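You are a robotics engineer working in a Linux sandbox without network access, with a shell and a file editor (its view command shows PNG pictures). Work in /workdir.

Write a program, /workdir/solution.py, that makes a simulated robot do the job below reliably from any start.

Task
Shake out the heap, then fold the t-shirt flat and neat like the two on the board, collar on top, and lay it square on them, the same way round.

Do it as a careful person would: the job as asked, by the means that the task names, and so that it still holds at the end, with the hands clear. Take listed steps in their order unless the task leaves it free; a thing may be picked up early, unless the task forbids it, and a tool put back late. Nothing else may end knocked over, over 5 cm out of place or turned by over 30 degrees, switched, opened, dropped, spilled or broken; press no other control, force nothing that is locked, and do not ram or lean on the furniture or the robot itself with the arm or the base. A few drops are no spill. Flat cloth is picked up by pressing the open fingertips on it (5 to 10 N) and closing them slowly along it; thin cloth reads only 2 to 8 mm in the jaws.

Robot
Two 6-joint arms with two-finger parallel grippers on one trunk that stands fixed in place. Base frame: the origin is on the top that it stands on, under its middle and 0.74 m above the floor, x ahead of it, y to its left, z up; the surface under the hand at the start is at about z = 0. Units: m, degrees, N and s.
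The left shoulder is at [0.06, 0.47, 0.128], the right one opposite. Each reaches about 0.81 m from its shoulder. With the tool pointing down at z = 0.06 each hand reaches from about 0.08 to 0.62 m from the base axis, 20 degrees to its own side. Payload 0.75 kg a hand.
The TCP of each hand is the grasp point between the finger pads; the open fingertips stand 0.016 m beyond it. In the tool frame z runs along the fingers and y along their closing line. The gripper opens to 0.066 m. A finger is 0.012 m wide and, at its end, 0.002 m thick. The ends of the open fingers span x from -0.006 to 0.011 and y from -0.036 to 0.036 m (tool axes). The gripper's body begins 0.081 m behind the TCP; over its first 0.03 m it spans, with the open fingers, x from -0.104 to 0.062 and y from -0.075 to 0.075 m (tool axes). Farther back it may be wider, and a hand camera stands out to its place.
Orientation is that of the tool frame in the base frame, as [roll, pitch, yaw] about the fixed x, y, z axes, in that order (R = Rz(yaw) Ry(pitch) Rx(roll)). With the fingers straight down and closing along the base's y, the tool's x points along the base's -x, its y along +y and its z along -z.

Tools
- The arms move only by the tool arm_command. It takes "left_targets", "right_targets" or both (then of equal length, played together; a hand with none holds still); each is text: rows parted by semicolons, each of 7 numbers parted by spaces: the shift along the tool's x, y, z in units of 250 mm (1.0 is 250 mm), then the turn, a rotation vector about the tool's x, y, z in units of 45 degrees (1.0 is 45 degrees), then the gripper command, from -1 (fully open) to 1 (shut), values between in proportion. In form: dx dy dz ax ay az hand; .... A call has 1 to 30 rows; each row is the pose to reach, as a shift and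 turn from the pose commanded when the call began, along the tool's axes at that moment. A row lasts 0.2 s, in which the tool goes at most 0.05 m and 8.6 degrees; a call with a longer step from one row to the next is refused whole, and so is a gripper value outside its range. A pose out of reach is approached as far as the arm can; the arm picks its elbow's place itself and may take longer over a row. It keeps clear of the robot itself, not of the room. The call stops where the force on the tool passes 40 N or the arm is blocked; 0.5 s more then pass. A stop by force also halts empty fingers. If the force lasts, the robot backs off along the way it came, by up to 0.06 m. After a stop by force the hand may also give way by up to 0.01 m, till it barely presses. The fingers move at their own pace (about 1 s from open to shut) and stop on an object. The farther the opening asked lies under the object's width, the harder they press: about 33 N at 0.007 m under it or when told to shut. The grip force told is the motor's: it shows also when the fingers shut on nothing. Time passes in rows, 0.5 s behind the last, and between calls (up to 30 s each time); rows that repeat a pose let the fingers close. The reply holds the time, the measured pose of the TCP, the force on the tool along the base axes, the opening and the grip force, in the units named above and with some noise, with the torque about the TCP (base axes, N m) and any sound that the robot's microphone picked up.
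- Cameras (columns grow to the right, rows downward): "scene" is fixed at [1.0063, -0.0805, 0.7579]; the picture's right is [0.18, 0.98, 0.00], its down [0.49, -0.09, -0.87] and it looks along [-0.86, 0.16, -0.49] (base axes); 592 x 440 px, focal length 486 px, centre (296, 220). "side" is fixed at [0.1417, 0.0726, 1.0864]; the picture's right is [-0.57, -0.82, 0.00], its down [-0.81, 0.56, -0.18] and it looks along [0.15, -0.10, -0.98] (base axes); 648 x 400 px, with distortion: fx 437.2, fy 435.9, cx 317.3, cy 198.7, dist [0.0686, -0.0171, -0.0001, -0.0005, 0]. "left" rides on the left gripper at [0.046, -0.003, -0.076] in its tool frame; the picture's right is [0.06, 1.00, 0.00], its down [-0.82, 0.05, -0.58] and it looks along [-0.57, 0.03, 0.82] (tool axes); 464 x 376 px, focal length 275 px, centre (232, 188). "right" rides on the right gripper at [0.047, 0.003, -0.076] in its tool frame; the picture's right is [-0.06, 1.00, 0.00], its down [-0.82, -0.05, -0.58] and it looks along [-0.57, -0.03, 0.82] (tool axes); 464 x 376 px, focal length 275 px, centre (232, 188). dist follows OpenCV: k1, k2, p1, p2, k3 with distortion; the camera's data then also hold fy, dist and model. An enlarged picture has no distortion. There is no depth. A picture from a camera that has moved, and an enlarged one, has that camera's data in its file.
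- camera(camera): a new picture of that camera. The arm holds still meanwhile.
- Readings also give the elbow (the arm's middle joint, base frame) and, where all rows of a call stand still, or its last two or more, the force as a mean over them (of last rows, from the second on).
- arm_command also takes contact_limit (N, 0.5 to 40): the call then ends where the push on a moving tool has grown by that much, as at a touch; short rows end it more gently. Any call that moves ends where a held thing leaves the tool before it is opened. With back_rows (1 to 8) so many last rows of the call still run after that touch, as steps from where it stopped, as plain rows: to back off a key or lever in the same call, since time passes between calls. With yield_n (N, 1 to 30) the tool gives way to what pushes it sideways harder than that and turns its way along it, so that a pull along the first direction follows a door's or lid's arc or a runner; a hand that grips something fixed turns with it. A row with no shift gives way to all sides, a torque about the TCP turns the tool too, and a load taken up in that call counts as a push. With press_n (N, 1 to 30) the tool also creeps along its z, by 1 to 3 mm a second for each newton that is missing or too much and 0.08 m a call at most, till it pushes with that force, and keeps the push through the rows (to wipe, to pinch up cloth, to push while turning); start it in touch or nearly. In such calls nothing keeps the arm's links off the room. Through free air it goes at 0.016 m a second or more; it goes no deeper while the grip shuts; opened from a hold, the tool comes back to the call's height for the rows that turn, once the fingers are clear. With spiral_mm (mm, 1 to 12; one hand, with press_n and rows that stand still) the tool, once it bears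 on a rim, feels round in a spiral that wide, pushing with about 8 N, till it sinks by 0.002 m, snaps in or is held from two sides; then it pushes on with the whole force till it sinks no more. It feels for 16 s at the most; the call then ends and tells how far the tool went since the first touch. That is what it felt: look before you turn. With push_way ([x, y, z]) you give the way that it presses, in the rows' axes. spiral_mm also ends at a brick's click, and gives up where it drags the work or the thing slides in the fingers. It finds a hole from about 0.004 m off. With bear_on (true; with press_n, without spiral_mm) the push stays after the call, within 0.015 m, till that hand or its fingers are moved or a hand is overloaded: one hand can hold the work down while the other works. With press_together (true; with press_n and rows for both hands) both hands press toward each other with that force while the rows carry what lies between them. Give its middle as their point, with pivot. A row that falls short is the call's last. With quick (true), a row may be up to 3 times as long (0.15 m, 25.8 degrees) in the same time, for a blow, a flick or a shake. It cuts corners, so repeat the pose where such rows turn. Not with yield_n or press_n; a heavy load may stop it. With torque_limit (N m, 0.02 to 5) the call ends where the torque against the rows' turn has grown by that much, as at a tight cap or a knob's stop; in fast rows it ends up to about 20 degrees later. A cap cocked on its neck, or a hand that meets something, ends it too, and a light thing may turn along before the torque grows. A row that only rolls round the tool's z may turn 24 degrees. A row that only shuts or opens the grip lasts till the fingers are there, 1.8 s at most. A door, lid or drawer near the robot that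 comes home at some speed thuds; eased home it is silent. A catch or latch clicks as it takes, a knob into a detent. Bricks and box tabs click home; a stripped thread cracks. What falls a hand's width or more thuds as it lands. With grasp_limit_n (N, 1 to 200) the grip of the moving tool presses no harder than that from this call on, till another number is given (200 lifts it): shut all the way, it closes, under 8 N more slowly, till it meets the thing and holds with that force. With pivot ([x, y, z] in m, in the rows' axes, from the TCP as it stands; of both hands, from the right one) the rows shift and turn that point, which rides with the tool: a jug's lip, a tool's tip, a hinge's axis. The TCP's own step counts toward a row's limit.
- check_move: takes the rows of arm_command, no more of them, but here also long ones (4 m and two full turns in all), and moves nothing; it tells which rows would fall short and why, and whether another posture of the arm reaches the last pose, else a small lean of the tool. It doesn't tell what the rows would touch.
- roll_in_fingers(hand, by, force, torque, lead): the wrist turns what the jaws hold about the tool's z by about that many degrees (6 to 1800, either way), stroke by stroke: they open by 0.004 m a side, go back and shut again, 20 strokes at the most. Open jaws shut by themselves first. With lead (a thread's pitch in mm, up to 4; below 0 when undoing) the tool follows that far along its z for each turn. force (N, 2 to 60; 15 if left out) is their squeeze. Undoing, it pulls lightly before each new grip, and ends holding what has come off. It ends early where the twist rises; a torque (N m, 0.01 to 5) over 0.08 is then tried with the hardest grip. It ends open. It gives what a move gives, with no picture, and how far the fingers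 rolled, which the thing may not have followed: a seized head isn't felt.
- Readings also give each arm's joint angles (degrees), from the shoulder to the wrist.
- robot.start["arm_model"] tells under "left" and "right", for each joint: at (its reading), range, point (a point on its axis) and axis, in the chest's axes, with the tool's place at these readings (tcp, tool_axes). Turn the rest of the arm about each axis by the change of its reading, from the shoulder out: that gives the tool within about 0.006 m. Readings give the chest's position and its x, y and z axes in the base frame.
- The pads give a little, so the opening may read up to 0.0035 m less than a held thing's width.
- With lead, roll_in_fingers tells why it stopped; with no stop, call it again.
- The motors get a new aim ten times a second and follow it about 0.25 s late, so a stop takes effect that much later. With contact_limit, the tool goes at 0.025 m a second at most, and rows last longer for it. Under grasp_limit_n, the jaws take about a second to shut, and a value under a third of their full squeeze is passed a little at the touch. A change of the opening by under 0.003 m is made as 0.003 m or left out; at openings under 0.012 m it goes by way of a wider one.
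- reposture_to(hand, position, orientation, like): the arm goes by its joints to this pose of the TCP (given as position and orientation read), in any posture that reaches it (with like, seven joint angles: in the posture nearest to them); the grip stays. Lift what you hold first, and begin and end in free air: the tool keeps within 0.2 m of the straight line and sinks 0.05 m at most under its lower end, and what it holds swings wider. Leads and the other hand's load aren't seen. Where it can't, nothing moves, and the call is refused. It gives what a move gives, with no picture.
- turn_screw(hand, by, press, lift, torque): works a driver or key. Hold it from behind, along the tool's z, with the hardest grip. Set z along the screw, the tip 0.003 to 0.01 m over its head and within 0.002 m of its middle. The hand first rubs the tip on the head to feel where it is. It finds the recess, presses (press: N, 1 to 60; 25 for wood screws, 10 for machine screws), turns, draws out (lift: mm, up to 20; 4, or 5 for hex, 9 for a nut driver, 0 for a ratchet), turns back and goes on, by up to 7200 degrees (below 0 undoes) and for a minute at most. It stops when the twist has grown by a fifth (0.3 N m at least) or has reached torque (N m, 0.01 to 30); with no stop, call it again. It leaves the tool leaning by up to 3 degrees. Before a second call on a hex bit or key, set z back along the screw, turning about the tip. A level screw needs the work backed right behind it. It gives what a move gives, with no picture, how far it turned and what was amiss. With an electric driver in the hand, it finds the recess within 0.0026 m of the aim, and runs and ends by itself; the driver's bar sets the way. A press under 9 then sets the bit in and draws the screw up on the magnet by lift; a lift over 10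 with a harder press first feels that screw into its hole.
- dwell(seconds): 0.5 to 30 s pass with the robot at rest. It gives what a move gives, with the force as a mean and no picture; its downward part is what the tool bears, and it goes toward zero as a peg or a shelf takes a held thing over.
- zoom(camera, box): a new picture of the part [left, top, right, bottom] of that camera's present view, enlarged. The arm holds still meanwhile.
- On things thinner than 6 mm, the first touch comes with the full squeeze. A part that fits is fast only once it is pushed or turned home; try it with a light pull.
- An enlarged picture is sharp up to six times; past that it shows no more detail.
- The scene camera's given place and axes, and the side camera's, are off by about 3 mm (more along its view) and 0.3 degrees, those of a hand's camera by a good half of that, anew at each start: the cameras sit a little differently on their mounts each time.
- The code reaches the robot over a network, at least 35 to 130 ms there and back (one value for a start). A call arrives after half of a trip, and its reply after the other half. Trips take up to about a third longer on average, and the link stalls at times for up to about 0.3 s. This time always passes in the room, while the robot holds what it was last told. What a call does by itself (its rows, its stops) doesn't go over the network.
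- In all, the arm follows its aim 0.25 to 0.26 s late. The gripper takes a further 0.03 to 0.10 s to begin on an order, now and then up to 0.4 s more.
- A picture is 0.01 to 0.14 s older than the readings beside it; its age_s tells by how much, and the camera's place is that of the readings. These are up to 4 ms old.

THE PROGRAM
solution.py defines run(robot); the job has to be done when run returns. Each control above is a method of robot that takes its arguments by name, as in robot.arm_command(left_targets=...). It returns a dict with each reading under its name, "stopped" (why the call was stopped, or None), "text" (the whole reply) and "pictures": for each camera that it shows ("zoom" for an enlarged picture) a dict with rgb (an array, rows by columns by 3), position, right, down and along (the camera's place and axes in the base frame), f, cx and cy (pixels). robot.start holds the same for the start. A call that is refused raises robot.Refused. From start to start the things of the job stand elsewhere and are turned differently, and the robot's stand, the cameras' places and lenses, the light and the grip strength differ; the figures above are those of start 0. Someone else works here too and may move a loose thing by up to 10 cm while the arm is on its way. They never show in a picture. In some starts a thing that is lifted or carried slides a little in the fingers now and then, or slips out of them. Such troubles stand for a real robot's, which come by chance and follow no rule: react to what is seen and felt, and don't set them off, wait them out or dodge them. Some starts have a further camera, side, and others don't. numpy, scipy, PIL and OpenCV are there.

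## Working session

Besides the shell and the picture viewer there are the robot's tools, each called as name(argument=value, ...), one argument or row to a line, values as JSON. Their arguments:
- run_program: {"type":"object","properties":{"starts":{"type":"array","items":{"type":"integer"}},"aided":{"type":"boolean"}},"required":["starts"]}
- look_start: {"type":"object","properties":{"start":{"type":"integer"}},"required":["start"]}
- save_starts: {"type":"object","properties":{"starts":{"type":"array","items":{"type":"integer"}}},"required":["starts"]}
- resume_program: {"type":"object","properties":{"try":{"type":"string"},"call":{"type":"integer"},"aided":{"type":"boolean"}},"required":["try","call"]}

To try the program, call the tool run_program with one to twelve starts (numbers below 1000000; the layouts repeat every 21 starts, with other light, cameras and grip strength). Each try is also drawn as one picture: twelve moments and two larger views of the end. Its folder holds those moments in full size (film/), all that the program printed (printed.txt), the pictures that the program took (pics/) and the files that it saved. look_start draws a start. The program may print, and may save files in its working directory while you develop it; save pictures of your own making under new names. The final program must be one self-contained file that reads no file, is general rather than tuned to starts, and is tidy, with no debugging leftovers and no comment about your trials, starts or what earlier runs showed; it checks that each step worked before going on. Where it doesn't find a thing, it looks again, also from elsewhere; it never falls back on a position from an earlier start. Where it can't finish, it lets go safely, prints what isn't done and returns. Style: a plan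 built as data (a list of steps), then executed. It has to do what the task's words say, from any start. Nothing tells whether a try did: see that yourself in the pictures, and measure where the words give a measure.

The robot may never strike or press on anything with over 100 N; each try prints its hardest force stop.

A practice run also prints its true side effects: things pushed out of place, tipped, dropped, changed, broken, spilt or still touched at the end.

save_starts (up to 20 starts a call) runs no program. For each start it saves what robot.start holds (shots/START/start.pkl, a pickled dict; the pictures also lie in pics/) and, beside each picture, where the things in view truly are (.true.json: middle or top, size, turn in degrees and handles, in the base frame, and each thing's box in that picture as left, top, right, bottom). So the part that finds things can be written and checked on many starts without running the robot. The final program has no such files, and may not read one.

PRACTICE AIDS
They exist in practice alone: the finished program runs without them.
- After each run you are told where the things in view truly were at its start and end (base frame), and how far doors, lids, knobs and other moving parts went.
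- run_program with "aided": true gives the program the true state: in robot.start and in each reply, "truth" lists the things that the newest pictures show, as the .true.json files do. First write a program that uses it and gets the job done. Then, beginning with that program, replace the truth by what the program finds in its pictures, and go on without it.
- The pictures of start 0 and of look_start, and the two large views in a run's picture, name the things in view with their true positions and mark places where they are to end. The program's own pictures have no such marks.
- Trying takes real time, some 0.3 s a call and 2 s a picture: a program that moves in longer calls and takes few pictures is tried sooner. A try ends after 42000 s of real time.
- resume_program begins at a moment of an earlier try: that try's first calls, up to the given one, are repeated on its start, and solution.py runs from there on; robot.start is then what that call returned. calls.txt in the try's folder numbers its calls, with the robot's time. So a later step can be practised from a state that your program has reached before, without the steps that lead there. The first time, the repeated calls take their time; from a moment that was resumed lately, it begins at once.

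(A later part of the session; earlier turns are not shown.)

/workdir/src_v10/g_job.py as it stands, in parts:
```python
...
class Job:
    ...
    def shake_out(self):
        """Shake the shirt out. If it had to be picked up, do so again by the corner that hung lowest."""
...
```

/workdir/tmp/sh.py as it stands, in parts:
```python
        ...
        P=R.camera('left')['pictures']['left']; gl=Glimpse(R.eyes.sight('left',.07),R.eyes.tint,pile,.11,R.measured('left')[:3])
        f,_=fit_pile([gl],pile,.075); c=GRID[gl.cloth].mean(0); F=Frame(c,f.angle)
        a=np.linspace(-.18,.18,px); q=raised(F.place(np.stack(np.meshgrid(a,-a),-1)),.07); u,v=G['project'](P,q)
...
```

run_program(
  starts=[148,149,151,152,156,157,159,160,164,165,166,167],
  aided=true,
)

```text
start 148: the program ran to its end; ended at 381 s after 249 calls; force stops 0; side effects: none; picture: runs/028_start148/film.png
truly, at the start (base frame, m): junior t-shirt middle [0.027, -0.199, 0.035], its own corners (two of the hem, then the upper outer ends) [[-0.033, -0.253, 0.002], [0.008, -0.186, 0.001], [0.109, -0.256, 0.001], [-0.067, -0.19, 0.003]], the middle of its top edge [0.13, -0.172, 0.002], 17% lying open; shirt tub middle [0.446, -0.274, 0.045], turned 38.0 degrees
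truly, at the end (base frame, m): junior t-shirt middle [-0.236, 0.142, 0.061], its own corners (two of the hem, then the upper outer ends) [[-0.147, 0.214, 0.052], [-0.126, 0.157, 0.052], [-0.258, 0.159, 0.07], [-0.193, 0.158, 0.051]], the middle of its top edge [-0.143, 0.217, 0.06], 28% lying open; shirt tub middle [0.446, -0.274, 0.045], turned 38.0 degrees
variant {}
0 s: look the table over
1 s: make room
1 s: shake out the heap
32 s: spread the shirt
125 s: fold the shirt across
146 s: check the cross fold
149 s: fetch the board
242 s: fold the sides under on the pile
288 s: check the shirt on the pile
294 s: put the board back
Done.
t=381 calls=249 wall=54 min

start 149: the program ran to its end; ended at 1486 s after 1051 calls; force stops 0; side effects: none; picture: runs/028_start149/film.png
truly, at the start (base frame, m): junior t-shirt middle [0.027, -0.199, 0.035], its own corners (two of the hem, then the upper outer ends) [[-0.033, -0.253, 0.002], [0.008, -0.186, 0.001], [0.109, -0.256, 0.001], [-0.067, -0.19, 0.003]], the middle of its top edge [0.13, -0.172, 0.002], 17% lying open; shirt tub middle [0.463, -0.283, 0.045], turned 43.0 degrees
truly, at the end (base frame, m): junior t-shirt middle [-0.231, 0.092, 0.058], its own corners (two of the hem, then the upper outer ends) [[-0.193, 0.189, 0.052], [-0.151, 0.187, 0.053], [-0.259, 0.076, 0.061], [-0.196, 0.116, 0.054]], the middle of its top edge [-0.176, 0.197, 0.059], 30% lying open; folded junior t-shirt middle [-0.219, 0.143, 0.019], turned -22.0 degrees; folded junior t-shirt middle [-0.214, 0.128, 0.04], turned -21.0 degrees; shirt board middle [-0.22, 0.123, 0.005], turned -22.0 degrees; shirt tub middle [0.463, -0.283, 0.045], turned 43.0 degrees
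variant {}
0 s: look the table over
1 s: make room
1 s: shake out the heap
34 s: spread the shirt
145 s: fold the shirt across
164 s: check the cross fold
168 s: fetch the board
279 s: fold the sides under on the pile
329 s: check the shirt on the pile
t=334 n=199 Could not check the shirt on the pile: the shirt is creased.
334 s: make room
422 s: shake out the heap
456 s: spread the shirt
490 s: fold the shirt across
509 s: check the cross fold
512 s: fetch the board
581 s: fold the sides under on the pile
628 s: check the shirt on the pile
633 s: put the board back
t=666 n=412 Could not put the board back: the fingers do not come down on the rim.
666 s: put the board back
t=862 n=563 Could not put the board back: the board does not get to its place.
862 s: put the board back
t=1013 n=687 Could not put the board back: the board does not get to its place.
1013 s: put the board back
t=1161 n=808 Could not put the board back: the board does not get to its place.
1161 s: put the board back
t=1329 n=931 Could not put the board back: the board does not get to its place.
1329 s: put the board back
t=1472 n=1039 Could not put the board back: the board does not get to its place.
1472 s: put the board back
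TIME UP
t=1486 calls=1051 wall=150 min

start 151: the program ran to its end; ended at 313 s after 204 calls; force stops 0; side effects: none; picture: runs/028_start151/film.png
truly, at the start (base frame, m): junior t-shirt middle [-0.041, -0.155, 0.035], its own corners (two of the hem, then the upper outer ends) [[0.019, -0.101, 0.002], [-0.022, -0.167, 0.001], [-0.123, -0.097, 0.001], [0.053, -0.164, 0.003]], the middle of its top edge [-0.144, -0.182, 0.002], 17% lying open; shirt tub middle [0.355, -0.306, 0.045], turned 42.0 degrees
truly, at the end (base frame, m): junior t-shirt middle [-0.345, 0.14, 0.062], its own corners (two of the hem, then the upper outer ends) [[-0.256, 0.226, 0.052], [-0.232, 0.132, 0.061], [-0.302, 0.14, 0.062], [-0.305, 0.143, 0.057]], the middle of its top edge [-0.252, 0.181, 0.057], 28% lying open; shirt tub middle [0.355, -0.306, 0.045], turned 42.0 degrees
variant {}
0 s: look the table over
1 s: make room
1 s: shake out the heap
40 s: spread the shirt
103 s: fold the shirt across
123 s: check the cross fold
127 s: fetch the board
190 s: fold the sides under on the pile
232 s: check the shirt on the pile
238 s: put the board back
Done.
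t=313 calls=204 wall=52 min

start 152: the program ran to its end; ended at 342 s after 222 calls; force stops 0; side effects: none; picture: runs/028_start152/film.png
truly, at the start (base frame, m): junior t-shirt middle [-0.041, -0.155, 0.035], its own corners (two of the hem, then the upper outer ends) [[0.019, -0.101, 0.002], [-0.022, -0.167, 0.001], [-0.123, -0.097, 0.001], [0.053, -0.164, 0.003]], the middle of its top edge [-0.144, -0.182, 0.002], 17% lying open; shirt tub middle [0.37, -0.245, 0.045], turned 48.0 degrees
truly, at the end (base frame, m): junior t-shirt middle [-0.321, 0.199, 0.06], its own corners (two of the hem, then the upper outer ends) [[-0.25, 0.293, 0.052], [-0.225, 0.255, 0.052], [-0.335, 0.225, 0.064], [-0.261, 0.194, 0.051]], the middle of its top edge [-0.229, 0.279, 0.062], 28% lying open; shirt tub middle [0.37, -0.245, 0.045], turned 48.0 degrees
variant {}
0 s: look the table over
1 s: make room
1 s: shake out the heap
37 s: spread the shirt
118 s: fold the shirt across
138 s: check the cross fold
142 s: fetch the board
226 s: fold the sides under on the pile
268 s: check the shirt on the pile
273 s: put the board back
Done.
t=342 calls=222 wall=51 min

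start 156: the program ran to its end; ended at 436 s after 266 calls; force stops 1, the hardest at 43 N; side effects: none; picture: runs/028_start156/film.png
truly, at the start (base frame, m): junior t-shirt middle [-0.041, -0.155, 0.035], its own corners (two of the hem, then the upper outer ends) [[0.019, -0.101, 0.002], [-0.022, -0.167, 0.001], [-0.123, -0.097, 0.001], [0.053, -0.164, 0.003]], the middle of its top edge [-0.144, -0.182, 0.002], 17% lying open; shirt tub middle [0.372, -0.26, 0.045], turned 42.0 degrees
truly, at the end (base frame, m): junior t-shirt middle [-0.314, 0.164, 0.061], its own corners (two of the hem, then the upper outer ends) [[-0.244, 0.276, 0.034], [-0.257, 0.215, 0.056], [-0.368, 0.173, 0.063], [-0.239, 0.182, 0.053]], the middle of its top edge [-0.228, 0.24, 0.058], 27% lying open; shirt tub middle [0.372, -0.26, 0.045], turned 42.0 degrees
variant {}
0 s: look the table over
1 s: make room
1 s: shake out the heap
37 s: spread the shirt
196 s: fold the shirt across
216 s: check the cross fold
219 s: fetch the board
303 s: fold the sides under on the pile
349 s: check the shirt on the pile
354 s: put the board back
Done.
t=436 calls=266 wall=67 min

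start 157: the program ran to its end; ended at 1110 s after 635 calls; force stops 1, the hardest at 43 N; side effects: shirt loose is still touched; picture: runs/028_start157/film.png
truly, at the start (base frame, m): junior t-shirt middle [-0.041, -0.155, 0.035], its own corners (two of the hem, then the upper outer ends) [[0.019, -0.101, 0.002], [-0.022, -0.167, 0.001], [-0.123, -0.097, 0.001], [0.053, -0.164, 0.003]], the middle of its top edge [-0.144, -0.182, 0.002], 17% lying open; shirt tub middle [0.382, -0.238, 0.045], turned 52.0 degrees
truly, at the end (base frame, m): junior t-shirt middle [0.11, 0.101, 0.013], its own corners (two of the hem, then the upper outer ends) [[0.157, 0.174, 0.002], [0.014, 0.221, 0.033], [0.203, 0.318, 0.006], [0.188, -0.127, 0.022]], the middle of its top edge [0.261, 0.042, 0.002], 50% lying open; shirt tub middle [0.382, -0.238, 0.045], turned 52.0 degrees; folded junior t-shirt middle [-0.289, 0.2, 0.04], turned -71.0 degrees; folded junior t-shirt middle [-0.292, 0.204, 0.019], turned -74.0 degrees; shirt board middle [-0.289, 0.204, 0.005], turned -72.0 degrees
variant {}
0 s: look the table over
1 s: make room
1 s: shake out the heap
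31 s: spread the shirt
164 s: fold the shirt across
181 s: check the cross fold
184 s: fetch the board
239 s: fold the sides under on the pile
284 s: check the shirt on the pile
t=290 n=170 Could not check the shirt on the pile: the shirt lies off the middle.
290 s: make room
343 s: shake out the heap
372 s: spread the shirt
408 s: fold the shirt across
428 s: check the cross fold
t=432 n=261 Could not check the cross fold: the side of the shirt is not spread.
432 s: shake out the heap
468 s: spread the shirt
530 s: fold the shirt across
550 s: check the cross fold
554 s: fetch the board
610 s: fold the sides under on the pile
654 s: check the shirt on the pile
t=660 n=398 Could not check the shirt on the pile: the shirt is creased.
660 s: make room
719 s: shake out the heap
752 s: spread the shirt
t=1056 n=605 Could not spread the shirt: the shirt does not come to lie flat.
1056 s: shake out the heap
1091 s: spread the shirt
TIME UP
t=1110 calls=635 wall=150 min

start 159: the program ran to its end; ended at 349 s after 219 calls; force stops 0; side effects: none; picture: runs/028_start159/film.png
truly, at the start (base frame, m): junior t-shirt middle [-0.041, -0.155, 0.035], its own corners (two of the hem, then the upper outer ends) [[0.019, -0.101, 0.002], [-0.022, -0.167, 0.001], [-0.123, -0.097, 0.001], [0.053, -0.164, 0.003]], the middle of its top edge [-0.144, -0.182, 0.002], 17% lying open; shirt tub middle [0.362, -0.221, 0.045], turned 53.0 degrees
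truly, at the end (base frame, m): junior t-shirt middle [-0.297, 0.23, 0.062], its own corners (two of the hem, then the upper outer ends) [[-0.195, 0.283, 0.052], [-0.19, 0.196, 0.056], [-0.282, 0.257, 0.061], [-0.275, 0.212, 0.051]], the middle of its top edge [-0.192, 0.276, 0.064], 29% lying open; shirt tub middle [0.362, -0.221, 0.045], turned 53.0 degrees
variant {}
0 s: look the table over
1 s: make room
1 s: shake out the heap
36 s: spread the shirt
124 s: fold the shirt across
144 s: check the cross fold
147 s: fetch the board
224 s: fold the sides under on the pile
268 s: check the shirt on the pile
274 s: put the board back
Done.
t=349 calls=219 wall=54 min

start 160: the program ran to its end; ended at 360 s after 239 calls; force stops 0; side effects: none; picture: runs/028_start160/film.png
truly, at the start (base frame, m): junior t-shirt middle [0.027, -0.199, 0.035], its own corners (two of the hem, then the upper outer ends) [[-0.033, -0.253, 0.002], [0.008, -0.186, 0.001], [0.109, -0.256, 0.001], [-0.067, -0.19, 0.003]], the middle of its top edge [0.13, -0.172, 0.002], 17% lying open; shirt tub middle [0.421, -0.289, 0.045], turned 22.0 degrees
truly, at the end (base frame, m): junior t-shirt middle [-0.286, 0.058, 0.062], its own corners (two of the hem, then the upper outer ends) [[-0.227, 0.149, 0.052], [-0.18, 0.136, 0.052], [-0.326, 0.069, 0.065], [-0.259, 0.097, 0.051]], the middle of its top edge [-0.222, 0.15, 0.068], 28% lying open; shirt tub middle [0.421, -0.289, 0.045], turned 22.0 degrees
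variant {}
0 s: look the table over
1 s: make room
1 s: shake out the heap
31 s: spread the shirt
90 s: fold the shirt across
109 s: check the cross fold
112 s: fetch the board
196 s: fold the sides under on the pile
236 s: check the shirt on the pile
242 s: put the board back
Done.
t=359 calls=239 wall=49 min

start 164: the program ran to its end; ended at 1161 s after 642 calls; force stops 0; side effects: shirt loose is still touched; picture: runs/028_start164/film.png
truly, at the start (base frame, m): junior t-shirt middle [-0.041, -0.155, 0.035], its own corners (two of the hem, then the upper outer ends) [[0.019, -0.101, 0.002], [-0.022, -0.167, 0.001], [-0.123, -0.097, 0.001], [0.053, -0.164, 0.003]], the middle of its top edge [-0.144, -0.182, 0.002], 17% lying open; shirt tub middle [0.364, -0.245, 0.045], turned 47.0 degrees
truly, at the end (base frame, m): junior t-shirt middle [0.173, 0.059, 0.009], its own corners (two of the hem, then the upper outer ends) [[0.277, 0.311, 0.001], [0.342, 0.07, 0.002], [0.16, -0.113, 0.001], [0.031, 0.213, 0.013]], the middle of its top edge [0.116, -0.048, 0.02], 67% lying open; shirt tub middle [0.364, -0.245, 0.045], turned 47.0 degrees
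variant {}
0 s: look the table over
1 s: make room
1 s: shake out the heap
32 s: spread the shirt
t=185 n=90 Could not spread the shirt: a move was stopped: stopped in row 4 (right hand): the held thing left the tool; the commanded pose is now the measured one.
185 s: shake out the heap
221 s: spread the shirt
316 s: fold the shirt across
336 s: check the cross fold
340 s: fetch the board
413 s: fold the sides under on the pile
463 s: check the shirt on the pile
t=468 n=244 Could not check the shirt on the pile: cloth juts out of the pile.
468 s: make room
539 s: shake out the heap
570 s: spread the shirt
716 s: fold the shirt across
736 s: check the cross fold
740 s: fetch the board
812 s: fold the sides under on the pile
853 s: check the shirt on the pile
t=859 n=481 Could not check the shirt on the pile: the shirt lies off the middle.
859 s: make room
934 s: shake out the heap
967 s: spread the shirt
TIME UP
t=1161 calls=642 wall=150 min

start 165: the program ran to its end; ended at 118 s after 103 calls; force stops 0; side effects: none; picture: runs/028_start165/film.png
truly, at the start (base frame, m): junior t-shirt middle [-0.041, -0.155, 0.035], its own corners (two of the hem, then the upper outer ends) [[0.019, -0.101, 0.002], [-0.022, -0.167, 0.001], [-0.123, -0.097, 0.001], [0.053, -0.164, 0.003]], the middle of its top edge [-0.144, -0.182, 0.002], 17% lying open; shirt tub middle [0.341, -0.228, 0.045], turned 42.0 degrees
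truly, at the end (base frame, m): junior t-shirt middle [0.268, 0.08, 0.04], its own corners (two of the hem, then the upper outer ends) [[0.286, 0.07, 0.095], [0.321, 0.071, 0.051], [0.217, 0.051, 0.001], [0.257, 0.139, 0.001]], the middle of its top edge [0.293, 0.086, 0.007], 14% lying open; shirt tub middle [0.341, -0.228, 0.045], turned 42.0 degrees
 the heap: there is no room for the hands.
40 s: shake out the heap
t=43 n=29 Could not shake out the heap: there is no room for the hands.
43 s: shake out the heap
t=46 n=32 Could not shake out the heap: there is no room for the hands.
46 s: shake out the heap
t=49 n=35 Could not shake out the heap: there is no room for the hands.
49 s: shake out the heap
t=52 n=38 Could not shake out the heap: there is no room for the hands.
52 s: shake out the heap
t=55 n=41 Could not shake out the heap: there is no room for the hands.
55 s: shake out the heap
t=58 n=44 Could not shake out the heap: there is no room for the hands.
58 s: shake out the heap
t=61 n=47 Could not shake out the heap: there is no room for the hands.
61 s: shake out the heap
t=64 n=50 Could not shake out the heap: there is no room for the hands.
64 s: shake out the heap
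t=67 n=53 Could not shake out the heap: there is no room for the hands.
67 s: shake out the heap
t=70 n=56 Could not shake out the heap: there is no room for the hands.
70 s: shake out the heap
t=73 n=59 Could not shake out the heap: there is no room for the hands.
73 s: shake out the heap
t=76 n=62 Could not shake out the heap: there is no room for the hands.
76 s: shake out the heap
t=79 n=65 Could not shake out the heap: there is no room for the hands.
79 s: shake out the heap
t=82 n=68 Could not shake out the heap: there is no room for the hands.
82 s: shake out the heap
t=85 n=71 Could not shake out the heap: there is no room for the hands.
85 s: shake out the heap
t=88 n=74 Could not shake out the heap: there is no room for the hands.
88 s: shake out the heap
t=91 n=77 Could not shake out the heap: there is no room for the hands.
91 s: shake out the heap
t=94 n=80 Could not shake out the heap: there is no room for the hands.
94 s: shake out the heap
t=96 n=83 Could not shake out the heap: there is no room for the hands.
96 s: shake out the heap
t=99 n=86 Could not shake out the heap: there is no room for the hands.
99 s: shake out the heap
t=102 n=89 Could not shake out the heap: there is no room for the hands.
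102 s: shake out the heap
t=105 n=92 Could not shake out the heap: there is no room for the hands.
105 s: shake out the heap
t=108 n=95 Could not shake out the heap: there is no room for the hands.
Not done: shake out the heap, spread the shirt, fold the shirt across, check the cross fold, fetch the board, fold the sides under on the pile, check the shirt on the pile, put the board back.
t=118 calls=103 wall=25 min

start 166: the program ran to its end; ended at 443 s after 286 calls; force stops 0; side effects: none; picture: runs/028_start166/film.png
truly, at the start (base frame, m): junior t-shirt middle [-0.041, -0.155, 0.035], its own corners (two of the hem, then the upper outer ends) [[0.019, -0.101, 0.002], [-0.022, -0.167, 0.001], [-0.123, -0.097, 0.001], [0.053, -0.164, 0.003]], the middle of its top edge [-0.144, -0.182, 0.002], 17% lying open; shirt tub middle [0.34, -0.235, 0.045], turned 37.0 degrees
truly, at the end (base frame, m): junior t-shirt middle [-0.321, 0.169, 0.061], its own corners (two of the hem, then the upper outer ends) [[-0.261, 0.279, 0.044], [-0.237, 0.212, 0.052], [-0.33, 0.203, 0.067], [-0.262, 0.177, 0.051]], the middle of its top edge [-0.23, 0.242, 0.053], 27% lying open; shirt tub middle [0.34, -0.235, 0.045], turned 37.0 degrees
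variant {}
0 s: look the table over
1 s: make room
1 s: shake out the heap
31 s: spread the shirt
t=126 n=72 Could not spread the shirt: a move was stopped: stopped in row 14 (left hand): the held thing left the tool; the commanded pose is now the measured one.
126 s: shake out the heap
135 s: spread the shirt
193 s: fold the shirt across
213 s: check the cross fold
217 s: fetch the board
292 s: fold the sides under on the pile
338 s: check the shirt on the pile
343 s: put the board back
Done.
t=443 calls=286 wall=66 min

start 167: the program ran to its end; ended at 334 s after 225 calls; force stops 0; side effects: none; picture: runs/028_start167/film.png
truly, at the start (base frame, m): junior t-shirt middle [-0.041, -0.155, 0.035], its own corners (two of the hem, then the upper outer ends) [[0.019, -0.101, 0.002], [-0.022, -0.167, 0.001], [-0.123, -0.097, 0.001], [0.053, -0.164, 0.003]], the middle of its top edge [-0.144, -0.182, 0.002], 17% lying open; shirt tub middle [0.368, -0.259, 0.045], turned 44.0 degrees
truly, at the end (base frame, m): junior t-shirt middle [-0.322, 0.224, 0.061], its own corners (two of the hem, then the upper outer ends) [[-0.225, 0.25, 0.052], [-0.226, 0.183, 0.057], [-0.252, 0.213, 0.051], [-0.316, 0.173, 0.051]], the middle of its top edge [-0.203, 0.259, 0.056], 27% lying open; shirt tub middle [0.368, -0.259, 0.045], turned 44.0 degrees
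variant {}
0 s: look the table over
1 s: make room
1 s: shake out the heap
29 s: spread the shirt
122 s: fold the shirt across
142 s: check the cross fold
145 s: fetch the board
200 s: fold the sides under on the pile
245 s: check the shirt on the pile
250 s: put the board back
Done.
t=334 calls=225 wall=52 min
```

```bash
cd /workdir
grep -n "^\[\|TROUBLE\|CHOICE\|aim=" runs/028_start165/log.txt | sed -n 8,62p | cut -c1-220; cd tmp; python fin2.py 028 148 149 151 152 156 157 159 160 164 166 167 | cut -c1-250
```

```text
21:  CHOICE pick_up [(-0.3, 'plan:right,o'), (-0.3, 'plan:right,q'), (-0.1, 'plan:right,o'), (-0.1, 'plan:right,o')] []
22:[6 t=5.0 w=16 cpu=0.24] arm_command pinch/pinch/play right_targets=8 quick=True
26:     r aim=[-0.126, -0.176, 0.039] [0.0, 0.0, 21.0] got=[-0.122, -0.174, 0.036] [-1.0, 1.0, 20.0]
27:[7 t=5.0 w=19 cpu=0.00] camera has_moved/look/sight camera=side
28:[8 t=5.0 w=23 cpu=0.07] camera has_moved/look/sight camera=scene
30:[9 t=8.3 w=97 cpu=0.15] arm_command pinch/pinch/play right_targets=7 press_n=7
34:     r aim=[-0.129, -0.177, 0.01] [0.0, 0.0, 21.0] got=[-0.124, -0.173, 0.003] [-0.0, 1.0, 20.0]
35:[10 t=12.8 w=183 cpu=0.22] arm_command hoist/hoist/play right_targets=17 quick=True
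39:     r aim=[0.234, 0.049, 0.61] [96.0, 0.0, -30.0] got=[0.232, 0.049, 0.595] [94.0, 0.0, -31.0]
40:[11 t=12.8 w=185 cpu=0.00] camera hoist/<lambda>/snap camera=scene
42:[12 t=16.2 w=254 cpu=0.04] arm_command trail/carry/play right_targets=13 quick=True
46:     r aim=[-0.01, -0.243, 0.07] [0.0, 0.0, 5.0] got=[-0.01, -0.24, 0.071] [0.0, 0.0, 5.0]
47:[13 t=16.2 w=258 cpu=0.00] camera trail/look/sight camera=side
48:[14 t=16.2 w=263 cpu=0.06] camera trail/look/sight camera=scene
50:  CHOICE shake_out [(-1.1, 'by_corners:(<<run_path>.Tip object at 0x7f51449639b0>, None),0'), (-0.8, 'by_corners:(<<run_path>.Tip object at 0x7f5144415370>, None),0'), (-0.2, 'by_corners:(<<run_path>.Tip object at 0x7
51:[15 t=18.7 w=311 cpu=0.19] arm_command pinch/pinch/play left_targets=7 quick=True
55:     l aim=[0.245, 0.174, 0.189] [0.0, 0.0, 84.0] got=[0.242, 0.179, 0.184] [-1.0, -1.0, 83.0]
56:[16 t=20.1 w=341 cpu=0.00] arm_command pinch/pinch/play left_targets=4 quick=True
60:     l aim=[0.231, 0.03, 0.039] [0.0, 0.0, 117.0] got=[0.233, 0.03, 0.041] [-0.0, -1.0, 117.0]
61:[17 t=26.9 w=501 cpu=0.01] arm_command pinch/pinch/play left_targets=7 press_n=7
65:     l aim=[0.228, 0.03, 0.01] [0.0, 0.0, 117.0] got=[0.234, 0.029, 0.005] [0.0, -1.0, 117.0]
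66:[18 t=29.8 w=572 cpu=0.02] arm_command trail/park/play right_targets=9 quick=True
70:     r aim=[0.27, -0.48, 0.28] [0.0, 0.0, 0.0] got=[0.267, -0.478, 0.274] [-1.0, 0.0, 0.0]
71:[19 t=33.9 w=643 cpu=0.22] arm_command hoist/hoist/play left_targets=16 quick=True
75:     l aim=[0.471, 0.028, 0.61] [108.0, 0.0, 139.0] got=[0.476, 0.023, 0.591] [106.0, -0.0, 139.0]
76:[20 t=33.9 w=645 cpu=0.00] camera hoist/<lambda>/snap camera=scene
78:  TROUBLE there is no room for the hands shake_out:1291/trail:1279/w:1620/carry:784/route:775/cheapest:734
79:[21 t=33.9 w=648 cpu=0.02] camera _run_module_as_main/_run_code/snap camera=scene
82:[22 t=36.8 w=681 cpu=0.18] arm_command hoist/hoist/play left_targets=9 quick=True
86:     l aim=[0.471, 0.028, 0.61] [108.0, 0.0, 139.0] got=[0.474, 0.022, 0.59] [105.0, 0.0, 139.0]
87:[23 t=36.8 w=683 cpu=0.00] camera hoist/<lambda>/snap camera=scene
89:  TROUBLE there is no room for the hands shake_out:1285/trail:1279/w:1620/carry:784/route:775/cheapest:734
90:[24 t=36.8 w=685 cpu=0.02] camera _run_module_as_main/_run_code/snap camera=scene
93:[25 t=39.8 w=719 cpu=0.19] arm_command hoist/hoist/play left_targets=9 quick=True
97:     l aim=[0.471, 0.028, 0.61] [108.0, 0.0, 139.0] got=[0.472, 0.027, 0.593] [106.0, -0.0, 139.0]
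98:[26 t=39.8 w=721 cpu=0.00] camera hoist/<lambda>/snap camera=scene
100:  TROUBLE there is no room for the hands shake_out:1285/trail:1279/w:1620/carry:784/route:775/cheapest:734
101:[27 t=39.8 w=723 cpu=0.02] camera _run_module_as_main/_run_code/snap camera=scene
104:[28 t=42.8 w=754 cpu=0.18] arm_command hoist/hoist/play left_targets=9 quick=True
108:     l aim=[0.471, 0.028, 0.61] [108.0, 0.0, 139.0] got=[0.477, 0.024, 0.594] [106.0, 0.0, 139.0]
109:[29 t=42.8 w=755 cpu=0.00] camera hoist/<lambda>/snap camera=scene
111:  TROUBLE there is no room for the hands shake_out:1285/trail:1279/w:1620/carry:784/route:775/cheapest:734
112:[30 t=42.8 w=757 cpu=0.02] camera _run_module_as_main/_run_code/snap camera=scene
115:[31 t=45.8 w=784 cpu=0.18] arm_command hoist/hoist/play left_targets=9 quick=True
119:     l aim=[0.471, 0.028, 0.61] [108.0, 0.0, 139.0] got=[0.48, 0.022, 0.586] [106.0, 0.0, 139.0]
120:[32 t=45.8 w=786 cpu=0.00] camera hoist/<lambda>/snap camera=scene
122:  TROUBLE there is no room for the hands shake_out:1285/trail:1279/w:1620/carry:784/route:775/cheapest:734
123:[33 t=45.8 w=787 cpu=0.02] camera _run_module_as_main/_run_code/snap camera=scene
126:[34 t=48.8 w=812 cpu=0.20] arm_command hoist/hoist/play left_targets=9 quick=True
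130:     l aim=[0.471, 0.028, 0.61] [108.0, 0.0, 139.0] got=[0.475, 0.024, 0.593] [106.0, -0.0, 139.0]
131:[35 t=48.8 w=814 cpu=0.00] camera hoist/<lambda>/snap camera=scene
133:  TROUBLE there is no room for the hands shake_out:1285/trail:1279/w:1620/carry:784/route:775/cheapest:734
134:[36 t=48.8 w=815 cpu=0.02] camera _run_module_as_main/_run_code/snap camera=scene
137:[37 t=51.7 w=844 cpu=0.20] arm_command hoist/hoist/play left_targets=9 quick=True
141:     l aim=[0.471, 0.028, 0.61] [108.0, 0.0, 139.0] got=[0.479, 0.023, 0.589] [105.0, 0.0, 139.0]
148 177 (-97, 110) (109, 105) (-79, -116) (103, -121) neck (15, 110) top 0.082 hem (13, 105, 52) (71, 85, 52) | off=[.005, .015] turn=-2.0 jut=[.007, .001] shrink=-.0009 bow=-.0023 crease=.016
149 194 (-95, 126) (99, 117) (-124, -86) (97, -130) neck (38, 131) top 0.084 hem (-53, 79, 59) (-10, 27, 72) | off=[.005, .041] turn=-4.0 jut=[.012, .013] shrink=.0085 bow=.0112 crease=.017
149 385 (-114, 112) (87, 130) (-102, -107) (90, -112) neck (8, 110) top 0.085 hem (-7, 98, 52) (40, 112, 53) | off=[-.008, .014] turn=-6.5 jut=[.007, .005] shrink=.0007 bow=.0002 crease=.017
151 141 (-111, 114) (79, 124) (-91, -120) (73, -122) neck (4, 94) top 0.084 hem (-36, 117, 51) (58, 86, 61) | off=[.003, .005] turn=-2.0 jut=[.009, .001] shrink=-.0027 bow=-.0046 crease=.018
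152 165 (-98, 99) (112, 104) (-93, -111) (108, -132) neck (16, 108) top 0.08 hem (-9, 102, 52) (37, 94, 52) | off=[.004, .005] turn=-2.0 jut=[.007, .005] shrink=-.0013 bow=-.0007 crease=.014
156 199 (-92, 133) (74, 119) (-85, -105) (98, -128) neck (16, 111) top 0.081 hem (-20, 135, 41) (11, 74, 56) | off=[.0, .013] turn=-6.5 jut=[-.004, .01] shrink=.0006 bow=.0008 crease=.015
157 165 (-104, 121) (62, 146) (-81, -107) (103, -132) neck (6, 134) top 0.092 hem (-83, 100, 56) (-12, 18, 66) | off=[-.0, .034] turn=3.0 jut=[.001, .017] shrink=-.0027 bow=-.0034 crease=.018
157 393 (-96, 108) (77, 129) (-113, -86) (95, -136) neck (31, 120) top 0.086 hem (-57, 102, 55) (-25, -9, 68) | off=[.0, .017] turn=1.5 jut=[.008, .018] shrink=.0054 bow=.0062 crease=.019
159 156 (-82, 131) (98, 124) (-93, -102) (85, -110) neck (1, 113) top 0.09 hem (-7, 113, 52) (76, 85, 56) | off=[-.004, .016] turn=.5 jut=[.011, .004] shrink=-.0002 bow=-.0038 crease=.020
160 145 (-98, 123) (92, 114) (-103, -112) (88, -121) neck (3, 98) top 0.086 hem (-1, 95, 52) (47, 105, 52) | off=[-.008, .005] turn=-7.0 jut=[.007, .009] shrink=-.0030 bow=-.0048 crease=.018
164 239 (-88, 141) (107, 90) (-89, -94) (59, -114) neck (-1, 142) top 0.089 hem (14, 112, 54) (69, 62, 65) | off=[-.009, .035] turn=-8.5 jut=[.008, .023] shrink=-.0043 bow=-.0016 crease=.031
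164 476 (-98, 115) (107, 96) (-72, -109) (78, -127) neck (30, 114) top 0.091 hem (-28, 114, 52) (43, 81, 57) | off=[.008, .032] turn=-6.5 jut=[.006, .01] shrink=-.0010 bow=-.0011 crease=.018
166 201 (-101, 127) (97, 117) (-82, -99) (85, -121) neck (5, 121) top 0.083 hem (-43, 121, 46) (23, 94, 52) | off=[.01, .024] turn=-3.5 jut=[.007, .004] shrink=.0008 bow=-.0046 crease=.017
167 153 (-93, 99) (101, 96) (-96, -134) (89, -122) neck (-8, 105) top 0.086 hem (-3, 82, 52) (63, 69, 57) | off=[-.009, .008] turn=5.0 jut=[.019, .008] shrink=-.0009 bow=-.0016 crease=.022
```

```bash
cd /workdir/tmp; sed -i 's/f,_=fit_pile(\[gl\],pile,.075)/f=fit_pile([gl],pile,.075)/' sh.py; python sh.py 028 148 149 151 152 156 157 159 160 164 166 167
```

```text
(no output)
```

View /workdir/tmp/o.png

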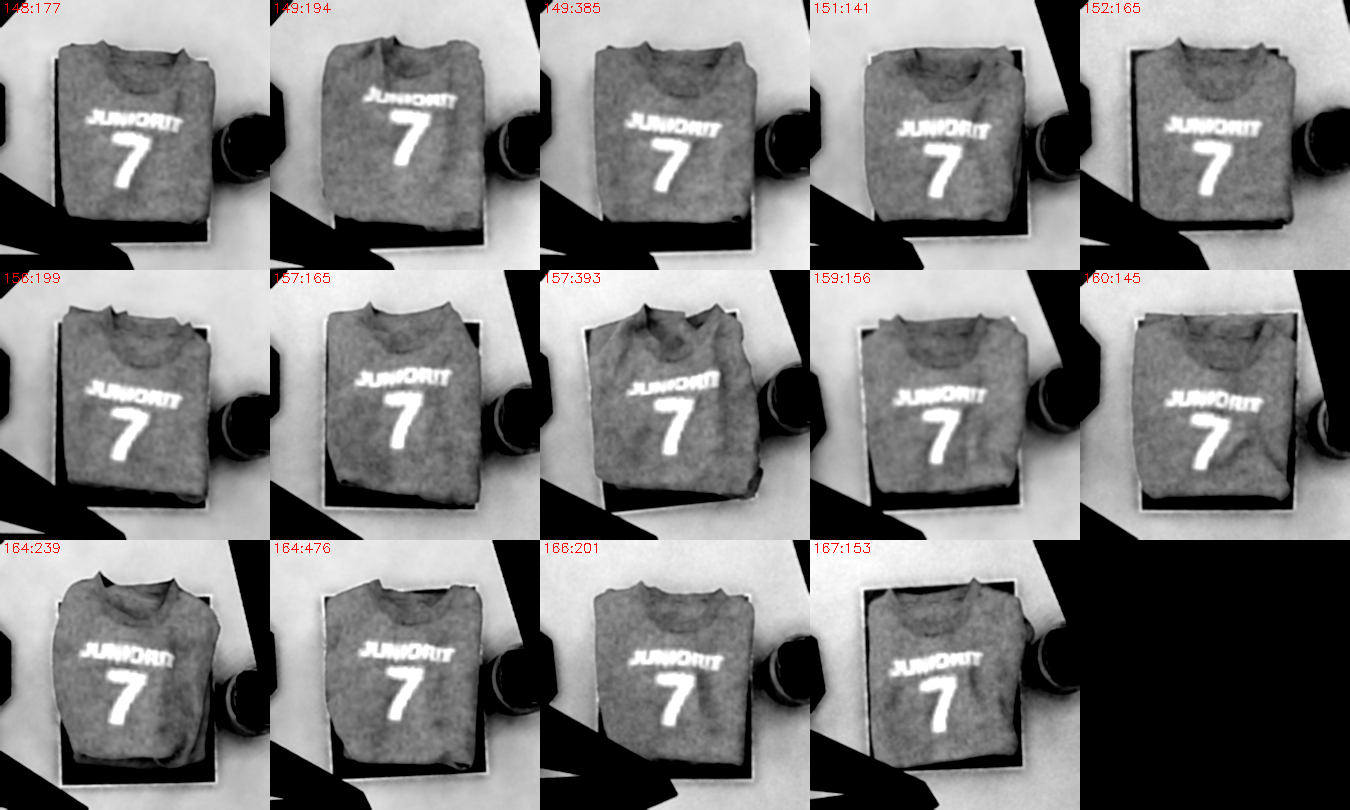

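```bash
cd /workdir; ls; wc -l src/*; ls runs | tail -15
```

```text
dev
hist
pics
runs
shots
sim
solution.py
src
src_v1
src_v10
src_v3
src_v4
src_v5
src_v6
src_v7
src_v8
src_v9
start0
tmp
  166 src/a_base.py
  222 src/b_arms.py
  159 src/c_eyes.py
  122 src/d_shape.py
  226 src/e_hands.py
  286 src/f_board.py
  380 src/g_job.py
 1561 total
027_start143
027_start144
027_start145
028_start148
028_start149
028_start151
028_start152
028_start156
028_start157
028_start159
028_start160
028_start164
028_start165
028_start166
028_start167
```

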